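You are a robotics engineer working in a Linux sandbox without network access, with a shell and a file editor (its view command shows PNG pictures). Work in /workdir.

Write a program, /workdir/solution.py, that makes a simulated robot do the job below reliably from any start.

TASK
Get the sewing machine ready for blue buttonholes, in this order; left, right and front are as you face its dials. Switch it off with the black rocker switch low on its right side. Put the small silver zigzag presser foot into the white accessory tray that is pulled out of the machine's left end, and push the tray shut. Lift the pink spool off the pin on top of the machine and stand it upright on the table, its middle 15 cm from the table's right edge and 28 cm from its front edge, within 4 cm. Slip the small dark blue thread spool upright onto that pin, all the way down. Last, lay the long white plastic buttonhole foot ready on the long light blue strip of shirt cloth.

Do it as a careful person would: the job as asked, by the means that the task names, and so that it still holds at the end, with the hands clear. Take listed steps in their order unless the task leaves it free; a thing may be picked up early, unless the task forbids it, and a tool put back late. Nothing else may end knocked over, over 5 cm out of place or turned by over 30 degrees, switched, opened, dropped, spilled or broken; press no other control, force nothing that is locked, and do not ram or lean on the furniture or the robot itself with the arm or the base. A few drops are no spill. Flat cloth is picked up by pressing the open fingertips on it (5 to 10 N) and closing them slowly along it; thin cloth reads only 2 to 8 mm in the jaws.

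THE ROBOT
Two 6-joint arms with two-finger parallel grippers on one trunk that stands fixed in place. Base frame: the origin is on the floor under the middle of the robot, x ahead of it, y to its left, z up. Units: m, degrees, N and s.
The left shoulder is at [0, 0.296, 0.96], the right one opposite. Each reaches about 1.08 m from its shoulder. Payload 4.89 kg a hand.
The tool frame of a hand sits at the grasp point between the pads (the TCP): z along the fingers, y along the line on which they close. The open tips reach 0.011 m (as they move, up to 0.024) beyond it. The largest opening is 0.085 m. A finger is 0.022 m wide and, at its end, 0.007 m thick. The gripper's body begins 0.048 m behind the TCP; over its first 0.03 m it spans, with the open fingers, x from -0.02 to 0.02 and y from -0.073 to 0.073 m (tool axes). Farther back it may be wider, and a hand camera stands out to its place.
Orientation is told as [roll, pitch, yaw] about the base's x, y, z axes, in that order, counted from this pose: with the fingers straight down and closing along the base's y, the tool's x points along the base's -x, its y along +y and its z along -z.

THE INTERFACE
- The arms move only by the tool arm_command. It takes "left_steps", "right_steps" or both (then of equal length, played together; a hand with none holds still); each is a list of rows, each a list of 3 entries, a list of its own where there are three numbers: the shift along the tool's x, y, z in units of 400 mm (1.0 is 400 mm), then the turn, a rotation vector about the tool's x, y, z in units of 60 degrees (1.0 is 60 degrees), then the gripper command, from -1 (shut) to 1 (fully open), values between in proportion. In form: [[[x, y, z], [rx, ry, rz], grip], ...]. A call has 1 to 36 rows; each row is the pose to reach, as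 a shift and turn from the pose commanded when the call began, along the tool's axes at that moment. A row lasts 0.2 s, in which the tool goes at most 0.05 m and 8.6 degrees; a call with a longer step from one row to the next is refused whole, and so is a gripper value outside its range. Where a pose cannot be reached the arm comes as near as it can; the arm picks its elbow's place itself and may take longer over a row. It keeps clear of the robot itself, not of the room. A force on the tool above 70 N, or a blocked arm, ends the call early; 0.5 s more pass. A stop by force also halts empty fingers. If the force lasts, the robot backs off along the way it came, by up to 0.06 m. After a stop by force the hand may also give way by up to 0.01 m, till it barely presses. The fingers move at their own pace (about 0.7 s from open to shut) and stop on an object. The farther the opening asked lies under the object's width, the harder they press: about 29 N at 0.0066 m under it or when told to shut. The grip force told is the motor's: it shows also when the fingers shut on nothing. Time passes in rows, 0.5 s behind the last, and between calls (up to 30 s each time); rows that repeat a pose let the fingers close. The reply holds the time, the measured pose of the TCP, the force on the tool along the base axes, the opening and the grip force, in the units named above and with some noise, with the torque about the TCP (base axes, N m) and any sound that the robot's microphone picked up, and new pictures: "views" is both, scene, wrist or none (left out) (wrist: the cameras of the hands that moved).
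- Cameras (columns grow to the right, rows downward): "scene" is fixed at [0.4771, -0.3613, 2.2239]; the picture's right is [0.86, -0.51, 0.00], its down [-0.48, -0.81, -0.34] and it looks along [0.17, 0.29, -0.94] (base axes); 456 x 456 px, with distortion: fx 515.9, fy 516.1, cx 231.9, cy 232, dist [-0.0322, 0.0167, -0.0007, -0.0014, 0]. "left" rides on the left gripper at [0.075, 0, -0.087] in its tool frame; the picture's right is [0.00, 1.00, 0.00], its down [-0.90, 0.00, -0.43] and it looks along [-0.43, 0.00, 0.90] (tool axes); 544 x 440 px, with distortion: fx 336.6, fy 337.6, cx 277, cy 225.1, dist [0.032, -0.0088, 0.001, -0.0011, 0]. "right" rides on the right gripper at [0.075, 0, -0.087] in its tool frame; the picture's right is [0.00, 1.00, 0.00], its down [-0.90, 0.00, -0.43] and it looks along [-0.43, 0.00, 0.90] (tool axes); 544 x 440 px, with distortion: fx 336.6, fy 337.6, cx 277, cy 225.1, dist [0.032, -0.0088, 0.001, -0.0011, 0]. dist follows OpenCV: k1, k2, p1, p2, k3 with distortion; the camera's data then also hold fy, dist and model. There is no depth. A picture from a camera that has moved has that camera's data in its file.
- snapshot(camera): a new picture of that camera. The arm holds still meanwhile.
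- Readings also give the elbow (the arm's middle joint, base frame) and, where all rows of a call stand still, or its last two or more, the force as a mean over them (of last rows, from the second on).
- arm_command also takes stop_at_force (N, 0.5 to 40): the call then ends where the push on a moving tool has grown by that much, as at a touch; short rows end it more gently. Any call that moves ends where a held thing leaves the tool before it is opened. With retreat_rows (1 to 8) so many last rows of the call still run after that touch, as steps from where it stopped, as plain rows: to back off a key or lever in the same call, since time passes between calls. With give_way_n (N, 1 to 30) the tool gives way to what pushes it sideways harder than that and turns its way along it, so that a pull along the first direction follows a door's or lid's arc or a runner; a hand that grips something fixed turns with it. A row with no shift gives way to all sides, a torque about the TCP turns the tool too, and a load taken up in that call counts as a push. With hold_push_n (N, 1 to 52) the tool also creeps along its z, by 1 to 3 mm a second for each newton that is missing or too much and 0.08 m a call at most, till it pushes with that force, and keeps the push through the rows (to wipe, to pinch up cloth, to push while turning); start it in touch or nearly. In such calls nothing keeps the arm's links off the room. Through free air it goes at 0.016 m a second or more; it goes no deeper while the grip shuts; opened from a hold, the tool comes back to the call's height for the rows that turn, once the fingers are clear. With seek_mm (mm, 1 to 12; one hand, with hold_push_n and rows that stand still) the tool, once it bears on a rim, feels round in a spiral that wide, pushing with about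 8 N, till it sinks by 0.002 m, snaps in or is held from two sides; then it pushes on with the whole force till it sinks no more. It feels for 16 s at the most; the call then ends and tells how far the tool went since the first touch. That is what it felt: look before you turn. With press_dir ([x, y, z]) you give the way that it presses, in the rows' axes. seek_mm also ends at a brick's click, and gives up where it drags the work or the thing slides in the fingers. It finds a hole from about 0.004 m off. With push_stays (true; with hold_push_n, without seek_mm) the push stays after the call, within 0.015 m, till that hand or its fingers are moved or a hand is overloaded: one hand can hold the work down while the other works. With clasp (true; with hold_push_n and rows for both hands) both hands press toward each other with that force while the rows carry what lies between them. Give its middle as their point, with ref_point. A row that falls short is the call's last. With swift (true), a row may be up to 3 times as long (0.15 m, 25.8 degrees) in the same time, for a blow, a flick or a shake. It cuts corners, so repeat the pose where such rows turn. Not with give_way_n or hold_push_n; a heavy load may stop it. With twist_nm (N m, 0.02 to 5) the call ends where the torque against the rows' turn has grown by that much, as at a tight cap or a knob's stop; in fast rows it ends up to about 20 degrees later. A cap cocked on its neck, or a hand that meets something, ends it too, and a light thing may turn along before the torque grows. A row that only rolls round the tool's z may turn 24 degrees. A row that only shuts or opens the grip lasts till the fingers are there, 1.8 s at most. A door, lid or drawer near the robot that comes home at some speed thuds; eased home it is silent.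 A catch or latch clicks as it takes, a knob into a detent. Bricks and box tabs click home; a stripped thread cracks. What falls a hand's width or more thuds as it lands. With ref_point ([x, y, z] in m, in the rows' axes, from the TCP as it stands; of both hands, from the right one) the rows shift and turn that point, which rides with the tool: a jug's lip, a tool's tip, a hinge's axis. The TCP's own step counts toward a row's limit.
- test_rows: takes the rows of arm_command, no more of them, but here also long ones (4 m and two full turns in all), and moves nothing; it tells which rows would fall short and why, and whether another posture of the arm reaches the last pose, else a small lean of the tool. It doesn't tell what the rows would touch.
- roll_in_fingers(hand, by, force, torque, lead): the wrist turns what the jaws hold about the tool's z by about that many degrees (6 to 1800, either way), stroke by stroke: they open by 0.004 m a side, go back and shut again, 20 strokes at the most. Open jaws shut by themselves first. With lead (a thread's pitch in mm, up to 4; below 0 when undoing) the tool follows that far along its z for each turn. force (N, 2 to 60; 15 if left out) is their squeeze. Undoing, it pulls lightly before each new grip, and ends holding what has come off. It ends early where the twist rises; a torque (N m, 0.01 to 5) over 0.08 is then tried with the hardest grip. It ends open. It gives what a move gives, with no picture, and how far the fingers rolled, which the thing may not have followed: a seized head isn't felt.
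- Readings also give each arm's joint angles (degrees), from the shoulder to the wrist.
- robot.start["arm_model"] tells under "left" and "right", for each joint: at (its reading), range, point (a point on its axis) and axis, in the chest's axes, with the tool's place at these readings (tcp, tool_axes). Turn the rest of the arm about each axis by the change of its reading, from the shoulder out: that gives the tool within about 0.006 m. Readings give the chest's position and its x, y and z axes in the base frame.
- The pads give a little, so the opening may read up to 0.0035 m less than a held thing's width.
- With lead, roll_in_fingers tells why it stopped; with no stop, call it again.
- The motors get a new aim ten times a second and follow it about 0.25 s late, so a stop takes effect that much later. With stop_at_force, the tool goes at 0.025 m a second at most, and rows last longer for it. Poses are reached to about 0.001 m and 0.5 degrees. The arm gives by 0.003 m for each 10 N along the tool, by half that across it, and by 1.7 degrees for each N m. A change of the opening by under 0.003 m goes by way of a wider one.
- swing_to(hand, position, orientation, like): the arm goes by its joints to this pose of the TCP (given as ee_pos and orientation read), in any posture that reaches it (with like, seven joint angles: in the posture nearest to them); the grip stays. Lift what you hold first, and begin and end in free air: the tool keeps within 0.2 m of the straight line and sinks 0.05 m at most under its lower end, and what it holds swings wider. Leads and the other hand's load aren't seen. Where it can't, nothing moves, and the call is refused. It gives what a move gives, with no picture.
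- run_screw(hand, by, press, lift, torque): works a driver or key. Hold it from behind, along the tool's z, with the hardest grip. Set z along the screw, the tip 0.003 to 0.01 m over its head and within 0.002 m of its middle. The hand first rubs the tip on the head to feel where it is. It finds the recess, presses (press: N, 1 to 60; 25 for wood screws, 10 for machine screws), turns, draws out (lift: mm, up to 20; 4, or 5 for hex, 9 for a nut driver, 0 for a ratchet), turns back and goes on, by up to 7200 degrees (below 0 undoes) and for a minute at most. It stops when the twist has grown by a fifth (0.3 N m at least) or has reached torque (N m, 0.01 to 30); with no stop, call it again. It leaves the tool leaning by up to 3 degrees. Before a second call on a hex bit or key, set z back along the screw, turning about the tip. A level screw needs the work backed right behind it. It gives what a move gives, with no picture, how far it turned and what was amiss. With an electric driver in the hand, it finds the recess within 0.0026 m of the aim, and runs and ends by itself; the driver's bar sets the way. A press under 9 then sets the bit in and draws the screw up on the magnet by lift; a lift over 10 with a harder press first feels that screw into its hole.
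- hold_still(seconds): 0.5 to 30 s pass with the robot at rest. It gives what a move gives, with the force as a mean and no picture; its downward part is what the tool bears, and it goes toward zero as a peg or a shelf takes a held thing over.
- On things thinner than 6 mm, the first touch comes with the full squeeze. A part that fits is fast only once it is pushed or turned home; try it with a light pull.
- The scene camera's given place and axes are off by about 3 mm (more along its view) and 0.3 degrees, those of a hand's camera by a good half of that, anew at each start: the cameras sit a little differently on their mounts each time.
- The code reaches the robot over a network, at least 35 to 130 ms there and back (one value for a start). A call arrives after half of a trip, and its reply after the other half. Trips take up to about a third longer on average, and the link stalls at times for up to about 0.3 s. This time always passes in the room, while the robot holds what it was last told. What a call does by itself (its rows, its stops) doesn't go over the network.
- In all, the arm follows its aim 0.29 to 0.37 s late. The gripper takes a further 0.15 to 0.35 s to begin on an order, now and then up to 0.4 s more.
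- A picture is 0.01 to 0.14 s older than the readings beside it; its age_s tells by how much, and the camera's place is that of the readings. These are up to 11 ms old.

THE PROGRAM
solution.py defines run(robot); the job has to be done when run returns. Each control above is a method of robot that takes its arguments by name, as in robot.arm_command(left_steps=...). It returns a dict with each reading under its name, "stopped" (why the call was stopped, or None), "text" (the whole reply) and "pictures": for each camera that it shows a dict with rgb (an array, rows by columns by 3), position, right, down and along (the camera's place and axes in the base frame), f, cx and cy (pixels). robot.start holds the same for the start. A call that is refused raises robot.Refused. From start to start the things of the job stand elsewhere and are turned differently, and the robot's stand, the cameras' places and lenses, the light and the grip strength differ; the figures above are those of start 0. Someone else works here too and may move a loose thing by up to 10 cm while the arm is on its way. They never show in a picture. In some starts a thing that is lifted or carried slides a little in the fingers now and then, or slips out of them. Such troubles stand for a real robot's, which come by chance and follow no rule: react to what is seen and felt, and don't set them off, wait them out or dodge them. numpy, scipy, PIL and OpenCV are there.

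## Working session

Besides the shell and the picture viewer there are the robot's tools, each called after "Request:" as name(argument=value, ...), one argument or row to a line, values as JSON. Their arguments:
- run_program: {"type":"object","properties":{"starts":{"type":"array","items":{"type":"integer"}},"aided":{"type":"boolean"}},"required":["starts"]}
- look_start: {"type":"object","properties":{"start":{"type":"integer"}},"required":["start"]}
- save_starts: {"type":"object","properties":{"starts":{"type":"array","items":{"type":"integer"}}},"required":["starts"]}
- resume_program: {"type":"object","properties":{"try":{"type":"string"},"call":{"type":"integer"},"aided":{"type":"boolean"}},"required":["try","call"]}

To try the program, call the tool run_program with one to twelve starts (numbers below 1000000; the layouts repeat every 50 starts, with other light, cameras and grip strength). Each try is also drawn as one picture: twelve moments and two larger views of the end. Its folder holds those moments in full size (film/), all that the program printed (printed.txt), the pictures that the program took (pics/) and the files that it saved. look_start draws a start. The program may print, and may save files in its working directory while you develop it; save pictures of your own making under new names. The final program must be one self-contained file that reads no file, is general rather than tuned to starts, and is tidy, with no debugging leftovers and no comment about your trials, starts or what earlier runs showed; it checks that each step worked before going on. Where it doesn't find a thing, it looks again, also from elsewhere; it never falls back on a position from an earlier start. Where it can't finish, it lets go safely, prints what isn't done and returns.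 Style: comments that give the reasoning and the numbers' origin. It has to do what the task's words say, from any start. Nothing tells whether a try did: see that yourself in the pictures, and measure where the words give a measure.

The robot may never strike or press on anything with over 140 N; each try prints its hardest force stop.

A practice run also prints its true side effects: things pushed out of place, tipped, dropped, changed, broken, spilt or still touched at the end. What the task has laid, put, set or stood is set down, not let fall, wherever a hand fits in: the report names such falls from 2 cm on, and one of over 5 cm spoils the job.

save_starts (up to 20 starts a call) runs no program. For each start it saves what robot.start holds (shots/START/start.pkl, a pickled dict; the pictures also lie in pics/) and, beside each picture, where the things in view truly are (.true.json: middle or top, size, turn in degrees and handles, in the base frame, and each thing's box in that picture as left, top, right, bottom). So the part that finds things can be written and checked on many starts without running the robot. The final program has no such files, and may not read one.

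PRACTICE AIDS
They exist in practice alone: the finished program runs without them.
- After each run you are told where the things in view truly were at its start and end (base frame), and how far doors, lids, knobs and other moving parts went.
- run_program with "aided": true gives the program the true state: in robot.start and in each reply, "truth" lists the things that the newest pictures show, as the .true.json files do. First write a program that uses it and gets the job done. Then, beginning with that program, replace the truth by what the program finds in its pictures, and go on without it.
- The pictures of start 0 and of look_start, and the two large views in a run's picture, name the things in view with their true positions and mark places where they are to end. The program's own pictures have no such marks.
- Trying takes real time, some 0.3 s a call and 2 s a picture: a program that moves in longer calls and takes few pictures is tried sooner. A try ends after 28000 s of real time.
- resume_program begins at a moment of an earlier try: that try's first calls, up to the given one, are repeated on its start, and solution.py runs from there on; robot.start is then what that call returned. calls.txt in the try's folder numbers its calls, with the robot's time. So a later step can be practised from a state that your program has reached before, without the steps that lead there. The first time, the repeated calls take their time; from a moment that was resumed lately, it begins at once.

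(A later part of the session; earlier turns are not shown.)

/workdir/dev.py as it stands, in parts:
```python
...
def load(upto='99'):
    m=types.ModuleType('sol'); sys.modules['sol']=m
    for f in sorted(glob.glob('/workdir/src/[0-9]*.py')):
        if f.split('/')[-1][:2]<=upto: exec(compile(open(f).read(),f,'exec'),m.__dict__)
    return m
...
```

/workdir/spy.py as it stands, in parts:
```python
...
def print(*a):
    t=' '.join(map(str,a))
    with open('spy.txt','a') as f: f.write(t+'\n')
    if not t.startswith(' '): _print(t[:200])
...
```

```bash
cd /workdir; cat src/45_things.py
```

```text
# ---------------------------------------------------------------------------------------------
# Seeing the loose things on the table
# ---------------------------------------------------------------------------------------------
# A foot's frame lies on the table under its middle, with x along it. Its parts are rectangles
# (x from, x to, y from, y to) in millimetres, measured on rectified pictures of it.

ZIGZAG, BUTTONHOLE, CLOTH = "zigzag foot", "buttonhole foot", "cloth"
BODY = {ZIGZAG: [(-15.5, 15.5, -8, 8)],
        BUTTONHOLE: [(-53.5, 53.5, 7, 10.4), (-53.5, 53.5, -10.4, -7),    # the rails
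                     (-53.5, -21, -7, 7), (17, 53.5, -7, 7),              # between them, beside the window
                     (-72, -53.5, -8, 8),                                 # the button guide
                     (-31, -25, -14.5, -10), (-9, -4, -14.5, -10)]}       # two tabs on one rail
CLOTH_SIZE = vec(0.24, 0.09)
MARGIN = 6   # mm of bare ground round a foot that count in the search for it
ZIGZAG_EDGES = np.concatenate([edge((-0.0145, s * 0.008, 0.002), (0.0145, s * 0.008, 0.002), (0, -s, 0), 20) for s in (-1, 1)]
                              + [edge((s * 0.0155, -0.007, 0.002), (s * 0.0155, 0.007, 0.002), (-s, 0, 0), 10) for s in (-1, 1)])


def foot_balls(foot, name):
    """Balls in the foot's corners and along its sides."""
    points = [(x, y, 3) for x0, x1, y0, y1 in BODY[name] for y in {min(y0 + 3, y1 - 3), max(y0 + 3, y1 - 3)}
              for x in np.linspace(x0 + 3, x1 - 3, math.ceil((x1 - x0) / 7))]
    return np.c_[foot(np.array(points) / 1000), np.full(len(points), 0.004)]


def thing_balls(name, frame):
    return foot_balls(frame, name) if name in BODY else spool_balls(frame)


def stencil(body):
    """A mask with one pixel a millimetre, indexed by x and y, with the thing's middle at its centre."""
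    half = math.ceil(np.abs(body).max() + MARGIN) + 2
    x, y = np.ogrid[-half:half + 1, -half:half + 1]
    return np.clip(sum(np.clip(np.minimum(x - x0, x1 - x) + 0.5, 0, 1) * np.clip(np.minimum(y - y0, y1 - y) + 0.5, 0, 1)
                       for x0, x1, y0, y1 in body), 0, 1).astype(np.float32)


def matches(feature, mask, margin, yaws, count):
    """Where a map is high under a mask and low in a margin round it: the best (x, y, yaw), in map
    pixels and degrees."""
    border = cv2.dilate(mask, disc(margin)) - mask
    kernel = mask / mask.sum() - border / border.sum()
    centre = (len(mask) // 2,) * 2
    scores = np.array([cv2.filter2D(feature, -1, cv2.warpAffine(kernel, cv2.getRotationMatrix2D(centre, yaw, 1), mask.shape),
                                    borderType=cv2.BORDER_CONSTANT) for yaw in yaws])
    best, found = scores.max(axis=0), []
    for _ in range(count):
        x, y = np.unravel_index(best.argmax(), best.shape)
        found.append((x, y, yaws[scores[:, x, y].argmax()]))
        cv2.circle(best, (int(y), int(x)), 3 * margin, -1, -1)
    return found


def toe_evidence(picture, foot):
    """How clearly the ground shows through the zigzag foot's needle slot (4.5 mm from its middle) and
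    through the slit between its toes, if these lie toward the frame's x."""
    def colours(xs, ys):
        pixels = picture.pixels(foot(grid(xs, ys, 2) / 1000))
        return np.log([sample(picture.rgb[..., k], pixels).ravel() + 10 for k in range(3)]).T

    def steel(xs, ys):
        return np.linalg.norm(colours(xs, ys) - ground, axis=1).mean()

    ground = np.median(colours(range(-14, 15, 2), (-12, 12)), axis=0)
    along, across = np.arange(7, 15, 0.5), np.arange(-2.5, 2.6, 0.5)
    return (max(steel([x - 3, x + 3], across) - steel([x], across) for x in (3.5, 4.5, 5.5))
            + max(steel(along, [y - 2.5, y + 2.5]) - steel(along, [y]) for y in (-0.7, 0, 0.7)))


class TableView:
    """The frames of the loose things that one picture shows on the table, by name, in `things`."""

    def __init__(self, picture, room, names):
        self.picture, self.room = picture, room
        self.colours = Colours(picture, room.machine)
        # Maps have one pixel a millimetre. They cover 0.6 by 0.65 m of the table, round where the camera looks.
        middle = room.table.local(picture.on_plane(picture.centre, TABLE_Z * UP))
        self.corner = room.table @ level_pose(*np.clip(middle[:2] - 0.35, 0, [0.15, 0.6]), TABLE_Z, 0)
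        self.points = self.corner(grid(np.arange(600) / 1000, np.arange(650) / 1000))
        self.blank = np.zeros(self.points.shape[:2], np.uint8)   # 1 on what is already accounted for
        self.projections = {}
        self.things = {name: spool for name, spool in self.find_upright_spools().items() if name in names}
        for name, find in ((PINK, lambda: self.find_lying_spool(PINK)), (BLUE, lambda: self.find_lying_spool(BLUE)),
                           (CLOTH, self.find_cloth), (BUTTONHOLE, self.find_buttonhole_foot), (ZIGZAG, self.find_zigzag_foot)):
            frame = find() if name in names and name not in self.things else None
            if frame is not None:
                self.things[name] = frame

    def map(self, channel, height):
        """The channel as it would look from straight above if all lay at this height; 0 where that is hidden."""
        picture = self.picture
        if height not in self.projections:
            points = self.points + height * UP
            in_sight = np.uint8(self.room.in_sight(picture.camera.p, points[2::5, 2::5]))
            self.projections[height] = np.float32(picture.pixels(points)), cv2.resize(in_sight, self.blank.shape[::-1])
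        pixels, in_sight = self.projections[height]
        shown = cv2.remap(picture.free, pixels, None, cv2.INTER_NEAREST) & in_sight & ~self.blank
        fine = picture.focal[0] * 0.001 / (picture.camera.p[2] - TABLE_Z)
        return cv2.remap(cv2.GaussianBlur(np.float32(channel), (0, 0), 0.45 * max(fine, 1)), pixels, None, cv2.INTER_LINEAR) * shown

    def frame(self, x, y, yaw):
        return self.corner @ level_pose(x / 1000, y / 1000, 0, yaw)

    def mean(self, feature, frame, part):
        """The mean of a map over a rectangle of a thing's frame."""
        x0, x1, y0, y1 = part
        points = frame(grid(np.arange(x0, x1 + 0.1), np.arange(y0, y1 + 0.1)) / 1000)
        return nearest(feature, self.corner.local(points)[..., 1::-1] * 1000).mean()

    def covered(self, frame, body):
        x, y, _ = np.moveaxis(1000 * frame.local(self.points), -1, 0)
        return np.any([(x0 <= x) & (x <= x1) & (y0 <= y) & (y <= y1) for x0, x1, y0, y1 in body], axis=0)

    def search(self, feature, mask, yaws, count):
        """The frames where a map best matches a mask: first roughly, at half the size, then to the degree."""
        def halved(image, first=0):
            return cv2.GaussianBlur(image, (0, 0), 0.8)[first::2, first::2]

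        half = len(mask) // 2 + 4
        for x, y, yaw in matches(halved(feature), halved(mask, half % 2), MARGIN // 2, yaws, count):
            patch = cv2.getRectSubPix(feature, (2 * half + 1,) * 2, (2.0 * y, 2.0 * x))
            dx, dy, yaw = matches(patch, mask, MARGIN, np.arange(yaw - 10, yaw + 10.1), 1)[0]
            yield self.frame(2 * x + dx - half, 2 * y + dy - half, yaw)

    def find_upright_spools(self):
        """A white disc with a dark hole at the spool's height, and thread of one colour below it."""
        picture = self.picture
        white = self.map(self.colours.white, SPOOL_HEIGHT)
        radius = np.hypot(*np.ogrid[-22:23, -22:23]) / 1000
        spools = {}
        for x, y, _ in matches(white, np.float32((radius > HOLE_RADIUS) & (radius < SPOOL_RADIUS)), 5, [0], 4):
            spool = fit_flange(picture, self.frame(x, y, 0), [0.003, 0.003, 1e-5])
            if spool is not None:
                spools.setdefault(spool_name(picture, spool), spool)
                picture.hide(spool([rim(SPOOL_RADIUS + 0.002, z, range(0, 360, 30))[:, 0] for z in (0, SPOOL_HEIGHT)]))
        return spools

    def find_lying_spool(self, name):
        """A patch of the thread's colour and size, 50 by 27 mm, that the spool's outline fits."""
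        thread = cv2.morphologyEx(np.uint8(self.map(self.colours.thread[name], SPOOL_RADIUS) > 0.5), cv2.MORPH_OPEN, disc(4))
        count, labels = cv2.connectedComponents(thread)
        for label in range(1, count):
            centre, size, angle = cv2.minAreaRect(np.float32(np.argwhere(labels == label)))
            if 40 < max(size) < 75 and 18 < min(size) < 45:
                spool = fit_lying_spool(self.picture, lying(self.frame(*centre, angle + 90 * (size[0] < size[1]))), name)
                if spool is not None:
                    return spool
        return None

    def find_cloth(self):
        """The box round the light blue, if it has the strip's size. The strip's sides wave by 1 cm."""
        cloth = cv2.morphologyEx(np.uint8(self.map(self.colours.cloth, 0.002) > 0.5), cv2.MORPH_OPEN, disc(4))
        _, labels, stats, _ = cv2.connectedComponentsWithStats(cloth)
        pieces = np.flatnonzero(stats[:, cv2.CC_STAT_AREA] > 2000)[1:]   # the foot may cut it in two
        if not len(pieces):
            return None
        centre, size, angle = cv2.minAreaRect(np.float32(np.argwhere(np.isin(labels, pieces))))
        if np.abs(vec(max(size), min(size)) / 1000 - CLOTH_SIZE).max() > 0.03:
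            return None
        cloth = self.frame(*centre, angle + 90 * (size[0] < size[1]))
        around = cloth(grid(np.linspace(-0.13, 0.13, 14), np.linspace(-0.055, 0.055, 6)))
        return cloth if self.picture.shows(around).mean() > 0.95 else None   # else there may be more of it

    def find_buttonhole_foot(self):
        white = self.map(self.colours.white, 0.004)
        for foot in self.search(white, stencil(BODY[BUTTONHOLE]), np.arange(0, 360, 6), 3):
            solid = min(self.mean(white, foot, part) for part in
                        ((-70, -55, -6, 6), (-50, -24, -8, 8), (20, 51, -8, 8), (-18, 14, 8, 9), (-18, 14, -9, -8)))
            beside = max(self.mean(white, foot, part) for part in ((-50, 50, 15, 18), (0, 50, -18, -15), (-14, 10, -2, 2)))
            if solid > 0.55 and beside < 0.4:
                self.blank = cv2.dilate(np.uint8(self.covered(foot, BODY[BUTTONHOLE])), disc(3))
                return foot
        return None

    def find_zigzag_foot(self):
        """The steel mirrors the room, so it has no colour of its own. It shows as a busy patch on the
        smooth wood or cloth, and its straight sides tell it from the bobbin and the buttons."""
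        picture = self.picture
        smooth = cv2.GaussianBlur(np.log(picture.grey + 20), (0, 0), 1.0)
        slopes = np.gradient(smooth)[::-1]
        # The wood's grain slopes by 0.01 a pixel, the foot's edges by 0.04 to 0.2.
        white = self.map(self.colours.white, 0.002)
        busy = np.maximum(self.map(np.clip(np.hypot(*slopes) / 0.02 - 1, 0, 1), 0.002), white)
        busy = cv2.morphologyEx(busy, cv2.MORPH_CLOSE, disc(4))
        blur = 3000 * (picture.camera.p[2] - TABLE_Z) / picture.focal[0]   # an edge is busy for 3 pixels to each side

        def across_and_along(foot):
            at, along, normal = directions(picture.pixels(foot(ZIGZAG_EDGES)))
            slope = np.stack([sample(s, at) for s in slopes], axis=1)
            return np.abs(np.sum(slope * normal, axis=1)), np.abs(np.sum(slope * along, axis=1))

        def sharpness(foot):
            across, along = across_and_along(foot)
            return np.mean(np.sqrt(across) - np.sqrt(along))

        feet = []
        for foot in self.search(busy, stencil(BODY[ZIGZAG] + blur * vec(-1, 1, -1, 1)), np.arange(0, 180, 10), 10):
            x, y = 17.5 + blur, 10 + blur
            ends, sides = [(-x - 6, -x, -12, 12), (x, x + 6, -12, 12)], [(-13, 13, y, y + 3), (-13, 13, -y - 3, -y)]
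            beside = sorted(self.mean(busy, foot, part) for part in ends + sides)
            # It may have a neighbour on one side, but what goes on white past an end is the buttonhole foot.
            if (self.mean(busy, foot, (-15, 15, -7, 7)) < 0.6 or beside[2] > 0.4
                    or max(self.mean(white, foot, part) for part in ends) > 0.15
                    or not picture.shows(foot(1.3 * ZIGZAG_EDGES[:, 0])).all()):
                continue
            for step in (1, 0.5):
                foot = max((foot @ level_pose(step * dx / 1000, step * dy / 1000, 0, step * yaw) for dx, dy, yaw in
                            itertools.product(range(-2, 3), range(-1, 2), range(-6, 7, 3))), key=sharpness)
            across, along = across_and_along(foot)
            doubt = 0.12 * (max(self.mean(white, foot, part) for part in sides) > 0.15)   # it may be that foot's end
            feet.append((np.mean((across > 0.02) & (across > 2 * along)) - doubt, foot))
        # The foot shows an edge along 0.7 to 0.95 of this outline, other things along 0.6 at most.
        share, foot = max(feet, key=lambda option: option[0], default=(0, None))
        if share < 0.65:
            return None
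        return max((foot, foot @ level_pose(0, 0, 0, 180)), key=lambda frame: toe_evidence(picture, frame))
```

```bash
cd /workdir; sed -n 432,462p src/50_job.py; cat spy.py; cat mk.sh; cat ev.sh; cat dev.py; ls runs | tail -30; cat e8.py
```

```text
            hand.open_to(WIDEST)
            hand.travel(before(grip))
            aimed, spool = spool, self.note(hand.picture()).get(name)
            if spool and distance(spool.p, aimed.p) < 0.006 and lean(spool) < 45:
                break
        else:
            raise Trouble(f"the {name} is not where it was seen")
        self.grip_spool(hand, name, spool, grip.shifted(spool.p - aimed.p))
        hand.line(hand.aim.raised(HOVER))

    def measure_held(self, hand):
        """See how the spool sits in the fingers now. Tells whether that could be made out."""
        for _ in range(2):
            spool = fit_held_spool(hand.picture(), hand.pose @ hand.held, hand.holding)
            if spool is not None:
                hand.hold(hand.holding, hand.pose.inverse() @ spool)
                return True
            hand.line(hand.aim.raised(0.01).backed(0.01))   # another background
        return False

    def room_at(self, place):
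        return self.room.gap(spool_balls(level_pose(*place, 0)), NO_LOAD)

    def spare_places(self, near):
        """Places on the bare table between the cloth and the machine where the hand that serves the pin
        can take a spool; the roomy and near ones first."""
        places = self.room.table(grid(np.arange(0.17, 0.32, 0.035), np.arange(0.08, 0.45, 0.04), TABLE_Z)).reshape(-1, 3)
        for place in sorted(places, key=lambda place: 0.1 * distance(place, near) - min(self.room_at(place), 0.07)):
            if len(self.table_grips(self.spool_hand, None, level_pose(*place, 0), self.spool_tilt)) > 2:
                yield place

# ---- development only ----
import pickle,sys,time,traceback
LOG=[]
_print=print
def print(*a):
    t=' '.join(map(str,a))
    with open('spy.txt','a') as f: f.write(t+'\n')
    if not t.startswith(' '): _print(t[:200])
def _where():
    return '/'.join(f.name for f in traceback.extract_stack() if hasattr(Job,f.name) and f.name not in('attempt','__init__','note','use'))
class Spy:
    def __init__(s,robot):
        s.r=robot; s.start={**globals().get('START0',{}),**robot.start}; s.Refused=robot.Refused; s.T={}; s.take(robot.start); s.n=0; s.last={}; s.job=None
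    def take(s,r):
        th=r.get('truth')
        if isinstance(th,dict): th=th['things']
        s.now=th
        for t in th or []:
            n=t['name']
            if n=='thread spool':
                s.T['spools']=[u for u in th if u['name']==n]; continue
            if n=='accessory tray' and 'top' in t: n='trayfloor'
            s.T[n]=t
    def arm_command(s,**k):
        r=s.r.arm_command(**k); s.n+=1; h='left' if 'left_steps' in k else 'right'
        extra=[l for l in r['text'].split('\n') if not l.startswith(('left_','right_','time_s','chest'))]
        st=(r['stopped'] or ''); st='TOUCH' if 'as much as was asked' in st else st[:110]
        print(' ',s.n,r['time_s'],h[0],len(k[h+'_steps']),*[f'{a[:4]}={b}' for a,b in k.items() if 'steps' not in a and 'dir' not in a],r[h+'_ee_pos'],r[h+'_orientation'],'F',r[h+'_contact_force'],'w',r[h+'_opening'],st,*[l for l in extra if 'heard' in l or 'seek' in l or 'felt' in l or 'short' in l],_where().split('/')[-1])
        s.watch(r)
        s.last[h]={k:v for k,v in r.items() if k.startswith(h)}
        return r
    def watch(s,r):
        th=r.get('truth') or []
        if isinstance(th,dict): th=th['things']
        old=s.__dict__.setdefault('old',{})
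        for n in ('zigzag presser foot','white buttonhole foot','shirt placket strip','thread spool'):
            now=[(t['centre'],t.get('tilt')) for t in th if t['name']==n and abs(t['centre'][2]-.799)>.001]
            for c,tl in now:
                far=min(np.linalg.norm(np.array(c)-r[h+'_ee_pos']) for h in('left','right') if h+'_ee_pos' in r)
                if n in old and old[n] and len(old[n])>=len(now) and min(np.linalg.norm(np.array(c)-o[0]) for o in old[n])>.004 and far>.05: print('   ! MOVED',n,old[n],'->',c,tl)
            if len(now)>=len(old.get(n,[])): old[n]=now
    def test_rows(s,**k):
        r=s.r.test_rows(**k); s.n+=1
        if 'every row' not in r['text']: print(' ',s.n,'TEST',r['text'][:250])
        return r
    def snapshot(s,camera):
        r=s.r.snapshot(camera=camera); s.n+=1; s.take(r); j=s.job; tag=_where() or s.tag
        LOG.append(dict(n=s.n,camera=camera,tag=tag,truth=s.now,last=s.last.get(camera,{k:v for k,v in s.start.items() if k.startswith(camera)}),
             machine=j and j.room.machine and tuple(j.room.machine),table=j and j.room.table and tuple(j.room.table),tray_out=j and j.room.tray_out,on_table=j and set(j.on_table)))
        pickle.dump(LOG,open('log.pkl','wb'))
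        print(' ',s.n,'snapshot',camera,tag)
        return r
    tag=''
def _r(v):
    if isinstance(v,Pose): return f'P{v.p.round(4).tolist()} yaw {v.yaw:.1f} lean {np.degrees(v.R[:2,2]).round(1).tolist()}'
    if isinstance(v,np.ndarray): return str(v.round(4).tolist())
    if isinstance(v,(tuple,list)): return '('+', '.join(_r(x) for x in v)+')'
    if isinstance(v,dict): return '{'+', '.join(f'{k}: {_r(x)}' for k,x in v.items())+'}'
    return str(v)
def _trace(name):
    f=globals()[name]
    def g(*a,**k):
        t=time.process_time(); v=f(*a,**k); print('   =',name,_r(v),f'{time.process_time()-t:.1f}s'); return v
    globals()[name]=g
for _n in('find_mount_error','fit_machine','find_table','find_rocker','find_tray','bin_change','fit_held_spool','label_contrast'): _trace(_n)
NAMES={ZIGZAG:'zigzag presser foot',BUTTONHOLE:'white buttonhole foot',CLOTH:'shirt placket strip'}
ORACLE=set()
_note=Job.note
def note(self,picture):
    t0=time.process_time(); things=_note(self,picture); spy=self.left.robot; out=[]
    for name in self.on_table:
        ts=[t for t in spy.now or [] if t['name']==NAMES.get(name,'thread spool') and t['centre'][2]<.9]
        f=things.get(name)
        if name in ORACLE and ts and picture.shows(np.array(ts[0]['centre'])):
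            things[name]=level_pose(*ts[0]['centre'][:2],TABLE_Z,ts[0]['yaw']-90); self.place(name,things[name])
        if f is None: out.append(f'{name[:4]} -'+('?' if ts else '')); continue
        if not ts: out.append(f'{name[:4]} {f.p[:2].round(4)} {f.yaw:.0f}'+' LYING'*(lean(f)>45)); continue
        mid=f(SPOOL_MIDDLE) if name in THREAD_RADIUS else f.p
        t=min(ts,key=lambda t:distance(np.array(t['centre']),f.p))
        out.append(f"{name[:4]} {f.p[:2].round(3)} err {((mid-t['centre'])[:2]*1000).round(1)}"+(f" LYING {azimuth_of(f.R[:,2]):.0f} (tilt {t['tilt']})" if lean(f)>45 else f" tilt {t['tilt']}" if t.get('tilt') else '')+(f" {(f.yaw-t['yaw']+180)%180-90:.0f}" if name in BODY else ''))
    print('   = note',' | '.join(sorted(out)),f'{time.process_time()-t0:.1f}s')
    return things
Job.note=note
_init=Job.__init__
def init(self,robot): _init(self,robot); robot.job=self
Job.__init__=init
_run=run
def run(robot): _run(Spy(robot))
# usage: mk.sh exp.py [start]  -> solution.py for practice
cat src/[0-9]*.py > solution.py
python3 - "$2" >> solution.py <<'P'
import pickle,sys
if sys.argv[1]:
    s=pickle.load(open(f'/workdir/shots/{sys.argv[1]}/start.pkl','rb'))
    print('\nSTART0=',repr({k:s[k] for k in('arm_model','chest position')}))
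P
cat spy.py $1 >> solution.py
# ev.sh before after dirs...
B=$1; A=$2; shift; shift
for d in "$@"; do if grep -q "^Trouble\|^Stopped" $d/spy.txt; then echo "== $d"; sed 's/  */ /g' $d/spy.txt | grep -v "snapshot" | sed 's/stopped in row \([0-9]*\) ([a-z]* hand):/row \1/; s/; the commanded pose.* / /' | cut -c1-190 | grep -B$B -A$A "^Trouble\|^Stopped"; fi; done
import glob,json,cv2,numpy as np,types,sys
def load(upto='99'):
    m=types.ModuleType('sol'); sys.modules['sol']=m
    for f in sorted(glob.glob('/workdir/src/[0-9]*.py')):
        if f.split('/')[-1][:2]<=upto: exec(compile(open(f).read(),f,'exec'),m.__dict__)
    return m
def data(path):
    path=path.replace('.png','')
    d=json.load(open(path+'.json')); d['rgb']=cv2.imread(path+'.png')[...,::-1]; return d
def bgr(pic): return np.ascontiguousarray(pic.rgb[...,::-1].clip(0,255).astype(np.uint8))
def overlay(pic,uv,box=None,k=3,gamma=.7,col=(0,255,0)):
    im=(255*(bgr(pic)/255.)**gamma).astype(np.uint8)
    x0,y0,x1,y1=box or (0,0,im.shape[1],im.shape[0])
    x0=max(0,x0);y0=max(0,y0)
    o=cv2.resize(im[y0:y1,x0:x1],None,fx=k,fy=k,interpolation=cv2.INTER_CUBIC)
    for u,v in np.reshape(uv,(-1,2)): cv2.circle(o,(int((u-x0+.5)*k*8),int((v-y0+.5)*k*8)),8,col,-1,cv2.LINE_AA,3)
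    return o
def into(g,upto='99'):
    m=load(upto); g.update({k:v for k,v in m.__dict__.items() if not k.startswith('__')}); return m
019_start4
020_start60
021_start4
022_start4
023_start4
024_start7
025_start61
025_start62
025_start64
025_start65
025_start66
025_start67
025_start68
025_start69
025_start72
025_start73
025_start74
025_start75
026_start100
026_start109
026_start71
026_start76
026_start77
026_start78
026_start79
026_start80
026_start81
026_start82
026_start84
026_start92
def topple(j,h,rng):
    """practice only: lay the held spool down at a random place and direction"""
    name=h.holding
    for up in (.009,.012,.016,.022):
      for _ in range(150):
        mid=level_pose(*j.room.table([rng.uniform(.15,.37),rng.uniform(.08,.42),TABLE_Z]),rng.uniform(0,360))
        end=(lying(mid)@h.held.inverse()).raised(up)
        if j.room.gap(spool_balls(lying(mid)),NO_LOAD)>.003 and h.gap([end,end.raised(.08)],.036)>.001:
            held=h.held
            try: h.travel(end.raised(.08))
            except Unreachable: continue
            except Slipped: j.seen[name]=mid; return
            h.hold(None); h.line(end); h.let_go(.05); h.line(end.raised(.08)); j.seen[name]=mid; print(' TOPPLED',name,up,mid.p.round(3),round(mid.yaw)); return
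    print('no place to topple'); j.stand_spool(h)
def run(robot):
    r=Spy(robot); j=Job(r); j.survey(); rng=np.random.default_rng(int(j.room.machine.p[0]*1e5))
    def tilts(): r.snapshot(camera='scene'); print('tilts',[t['tilt'] for t in r.now if t['name']=='thread spool'])
    j.attempt(j.shut_tray)
    j.attempt(j.stand_pink_spool)
    h,g=j.pin_grip()
    for k in range(3):
        j.attempt(lambda:j.take_spool(j.use(h),BLUE)); tilts(); topple(j,h,rng)
    j.attempt(j.mount_blue_spool); tilts()
    j.attempt(j.correct_pink_spool)
```

```bash
cd /workdir; d=runs/026_start78; ls $d $d/pics | head -70; grep -n "Trouble" $d/spy.txt | head; sed 's/  */ /g' $d/spy.txt | grep -n -B14 -A14 -m1 "slipped" | cut -c1-200
```

```text
runs/026_start78:
calls.txt
film
film.png
log.pkl
pics
printed.txt
solution.py
spy.txt

runs/026_start78/pics:
000_left.json
000_left.png
000_right.json
000_right.png
000_scene.json
000_scene.png
003_left.json
003_left.png
007_right.json
007_right.png
014_right.json
014_right.png
018_right.json
018_right.png
023_right.json
023_right.png
029_right.json
029_right.png
038_right.json
038_right.png
046_left.json
046_left.png
050_left.json
050_left.png
054_left.json
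054_left.png
080_left.json
080_left.png
095_left.json
095_left.png
102_right.json
102_right.png
107_right.json
107_right.png
119_right.json
119_right.png
121_right.json
121_right.png
126_right.json
126_right.png
129_right.json
129_right.png
136_right.json
136_right.png
139_right.json
139_right.png
142_right.json
142_right.png
146_right.json
146_right.png
149_right.json
149_right.png
156_left.json
156_left.png
163_right.json
163_right.png
165_right.json
165_right.png
170_right.json
84:Trouble: the pink spool slipped out of the fingers.
119:Trouble: the table is not in the picture.
154:Trouble: the table is not in the picture.
189:Trouble: the table is not in the picture.
224:Trouble: the table is not in the picture.
259:Trouble: the table is not in the picture.
70- 72 snapshot left shut_tray/look_at_tray
71- = find_tray [0.001, -0.0021] 0.2s
72- 74 164.5 l 18 [0.4189, 0.4097, 1.2195] [-0.2, -0.1, -0.1] F [0.3, -0.5, -0.1] w 0.0851 pin_grip
73- 76 171.2 r 24 [0.8996, 0.099, 1.1749] [0.1, 51.7, -129.8] F [0.1, 0.9, -0.5] w 0.0852 spool_on_pin
74- 77 172.4 r 2 [0.8997, 0.1, 1.1742] [-0.4, 52.1, -130.2] F [0.0, 0.1, 0.5] w 0.0852 spool_on_pin
75- 78 snapshot right stand_pink_spool/spool_on_pin
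76- 79 174.2 r 1 [0.8997, 0.0999, 1.1743] [-0.4, 52.1, -130.2] F [-0.2, -0.1, -0.6] w 0.046 grip_spool
77- 80 175.4 r 3 [0.9161, 0.1175, 1.1396] [-0.4, 52.1, -130.2] F [-0.5, 0.7, 0.0] w 0.046 grip_spool
78- 81 177.9 r 9 stop=2.5 [0.9155, 0.1187, 1.0948] [0.2, 51.8, -129.7] F [0.3, 0.5, 0.4] w 0.046 grip_spool
79- 82 snapshot right stand_pink_spool/lift_on_pin/grip_spool
80- 83 179.2 r 2 [0.9145, 0.1185, 1.0959] [0.2, 51.8, -129.7] F [0.1, -0.4, -0.1] w 0.046 grip_spool
81- 84 181.1 r 1 [0.9145, 0.1185, 1.0958] [0.2, 51.8, -129.7] F [0.9, -0.2, 0.4] w 0.0284 shut_on_spool
82- 85 184.6 r 14 stop=10 [0.9159, 0.1165, 1.162] [0.1, 51.7, -129.8] F [0.0, 0.1, 0.2] w 0.0284 lift_on_pin
83- 87 189.4 r 18 [0.8197, 0.0832, 1.2349] [1.8, 48.8, -120.4] F [1.0, 0.5, -0.1] w 0.0001 stopped in row 8 (right hand): the held thing left the tool; the commanded pose is now the measured one stand
84:Trouble: the pink spool slipped out of the fingers.
85- 88 191.8 r 1 [0.8198, 0.083, 1.2351] [1.9, 48.8, -120.5] F [-0.7, 0.2, -0.8] w 0.0851 spool_on_pin
86- 90 194.4 r 5 [0.8979, 0.0985, 1.1753] [0.5, 52.0, -129.7] F [-0.4, -0.7, 0.5] w 0.0851 spool_on_pin
87- 91 195.5 r 2 [0.8999, 0.0982, 1.1746] [0.5, 52.0, -129.6] F [-0.5, 0.3, -0.6] w 0.0851 spool_on_pin
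88- 92 snapshot right stand_pink_spool/spool_on_pin
89- 93 196.8 r 2 [0.885, 0.0828, 1.1938] [-0.1, 51.9, -130.1] F [-0.7, -0.7, -0.2] w 0.0851 spool_on_pin
90- 94 snapshot right stand_pink_spool/spool_on_pin
91- 96 204.7 r 22 [0.7605, 0.0684, 1.0652] [3.1, -11.0, 7.3] F [-0.3, -0.9, -0.1] w 0.0851 find
92- 97 206.3 r 5 [0.7518, 0.0672, 0.9407] [0.2, -9.9, 15.0] F [0.4, -0.3, -0.3] w 0.0851 find
93- 98 snapshot right stand_pink_spool/correct_pink_spool/find
94- = note blue - | butt - | clot - | pink - 2.0s
95- 100 215.8 r 24 [0.793, -0.0173, 0.934] [-0.2, 30.1, -105.3] F [-1.2, -0.2, 0.5] w 0.0851 find
96- 101 snapshot right stand_pink_spool/correct_pink_spool/find
97- = note blue - | butt - | clot - | pink - 1.9s
98- 103 225.6 r 26 [0.6812, 0.1368, 0.9676] [-4.2, -18.3, 38.1] F [-0.4, -0.5, -0.5] w 0.0851 find
```

```bash
cd /workdir; cat rep.py; cat runlog.py; cat mont.py; cat t24.py; python3 - <<'P'
import pickle
L=pickle.load(open('runs/026_start78/log.pkl','rb'))
for e in L[:22]: print(e['n'],e['camera'],e['tag'])
P
```

```text
def rep(f,a,b):
    f='/workdir/src/'+f if '/' not in f else f
    s=open(f).read(); assert s.count(a)==1,(f,a,s.count(a)); open(f,'w').write(s.replace(a,b))
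import pickle,glob,os
def runlog(d):
    L=pickle.load(open(d+'/log.pkl','rb'))
    fs=[f[:-4] for f in sorted(glob.glob(d+'/pics/*.png'),key=lambda f:int(os.path.basename(f).split('_')[0])) if not os.path.basename(f).startswith('000_')]
    for l,f in zip(L,fs): l['path']=f
    return [l for l in L if 'path' in l]
if __name__=='__main__':
    import sys,cv2
    from mont import mont
    L=runlog(sys.argv[1]); ims=[]
    for l in L:
        if any(k in l['tag'] for k in sys.argv[4:]) or len(sys.argv)<5:
            im=cv2.imread(l['path']+'.png'); cv2.putText(im,os.path.basename(l['path'])+' '+l['tag'],(4,16),0,.55,(0,255,255),1,cv2.LINE_AA); ims.append(im)
    mont(ims,int(sys.argv[2]),'v/a.png',float(sys.argv[3])); print(len(ims))
import sys,cv2,numpy as np
def mont(ims,cols,out,scale=1):
    h=max(i.shape[0] for i in ims); w=max(i.shape[1] for i in ims)
    rows=(len(ims)+cols-1)//cols
    M=np.zeros((rows*h,cols*w,3),np.uint8)
    for k,i in enumerate(ims):
        if i.ndim==2: i=cv2.cvtColor(i,cv2.COLOR_GRAY2BGR)
        M[k//cols*h:k//cols*h+i.shape[0],k%cols*w:k%cols*w+i.shape[1]]=i
    if scale!=1: M=cv2.resize(M,None,fx=scale,fy=scale,interpolation=cv2.INTER_CUBIC if scale>1 else cv2.INTER_AREA)
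    cv2.imwrite(out,M)
if __name__=='__main__':
    out,cols,scale=sys.argv[1],int(sys.argv[2]),float(sys.argv[3])
    mont([cv2.imread(f) for f in sys.argv[4:]],cols,out,scale)
from dev import *
import pickle
m=into(globals())
class Fake:
    def __init__(s,st): s.start=st
def job_for(k):
    st=pickle.load(open(f'shots/{k}/start.pkl','rb')); j=Job(Fake(st)); T={}
    for f in glob.glob(f'shots/{k}/pics/*.true.json'):
        t=json.load(open(f)); t=t['things'] if isinstance(t,dict) else t
        for u in t:
            n=u['name']
            if n=='thread spool': n='pink' if u['centre'][2]>1.05 else 'blue' if u['centre'][2]<.79 else 'x'
            T.setdefault(n,u)
    px,py=T['pink']['centre'][:2]; r=j.room
    r.machine=level_pose(px,py,0,0); r.table=r.machine.shifted(vec(-.515,-.074,0))
    for n,t in((ZIGZAG,'zigzag presser foot'),(BUTTONHOLE,'white buttonhole foot'),(BLUE,'blue'),(CLOTH,'shirt placket strip')):
        if t in T: j.place(n,level_pose(*T[t]['centre'][:2],TABLE_Z,T[t].get('yaw',90)-90))
    for h in(j.left,j.right): h.angles=vec(-20,-20,95,75,90,-20); h.pose=h.aim=h.arm.chain(h.angles)[0]
    return j
if __name__=='__main__':
  for k in (0,1,2,4,9,18,21,25,26,34):
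    j=job_for(k); h=j.left; foot=j.seen.get(ZIGZAG); g=foot and j.foot_grip(h,ZIGZAG,foot); out=[]
    fl=None if g is None else int((g.inverse()@foot).p[0]<0)
    j.room.things.pop(ZIGZAG,None); tray=j.room.machine
    for sgn in(1,-1):
        held=Pose(vec(.005*sgn,0,.0237),FINGERS_DOWN@turn('z',0 if sgn>0 else 180)); h.hold(ZIGZAG,held); h.opening=.016
        over, inside, down = TRAY_TOP_Z + 0.02, BIN_FLOOR_Z + 0.04, BIN_FLOOR_Z + 0.02
        at=lambda x,tilt,az,z: putting(held.p, tray([x, 0.303, z]), tray.R @ tool_axes(tilt, 0, az))
        G=lambda o:h.gap([at(*o, z) for z in (over, inside, down + 0.003)], .021)
        o=best(list(itertools.product((-0.043, -0.041, -0.039, -0.037), range(0, 19, 3), (0,180))),lambda o:min(G(o),.002)-1e-5*o[1]-.01*abs(o[0]+.041),-.005)
        out.append(o and (o,round(G(o)*1000,1),round(h.gap([at(*o,z).shifted(vec(.004,0,0)) for z in(inside,)])*1000,1),int(h.arm.joints(at(*o,over))[5])))
    print(k,j.room.machine.p[:2].round(2),'flip',fl,*out)
3 left survey
6 right survey
11 right survey
14 right survey
18 right survey
22 right switch_off
29 right switch_off
34 left stow_zigzag_foot/look_at_tray
37 left stow_zigzag_foot/take_foot/find
40 left stow_zigzag_foot/take_foot
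60 left stow_zigzag_foot/foot_in_tray
72 left shut_tray/look_at_tray
78 right stand_pink_spool/spool_on_pin
82 right stand_pink_spool/lift_on_pin/grip_spool
92 right stand_pink_spool/spool_on_pin
94 right stand_pink_spool/spool_on_pin
98 right stand_pink_spool/correct_pink_spool/find
101 right stand_pink_spool/correct_pink_spool/find
106 right stand_pink_spool/correct_pink_spool/find
109 right stand_pink_spool/correct_pink_spool/find
112 right stand_pink_spool/correct_pink_spool/find
115 right stand_pink_spool/correct_pink_spool/find
```

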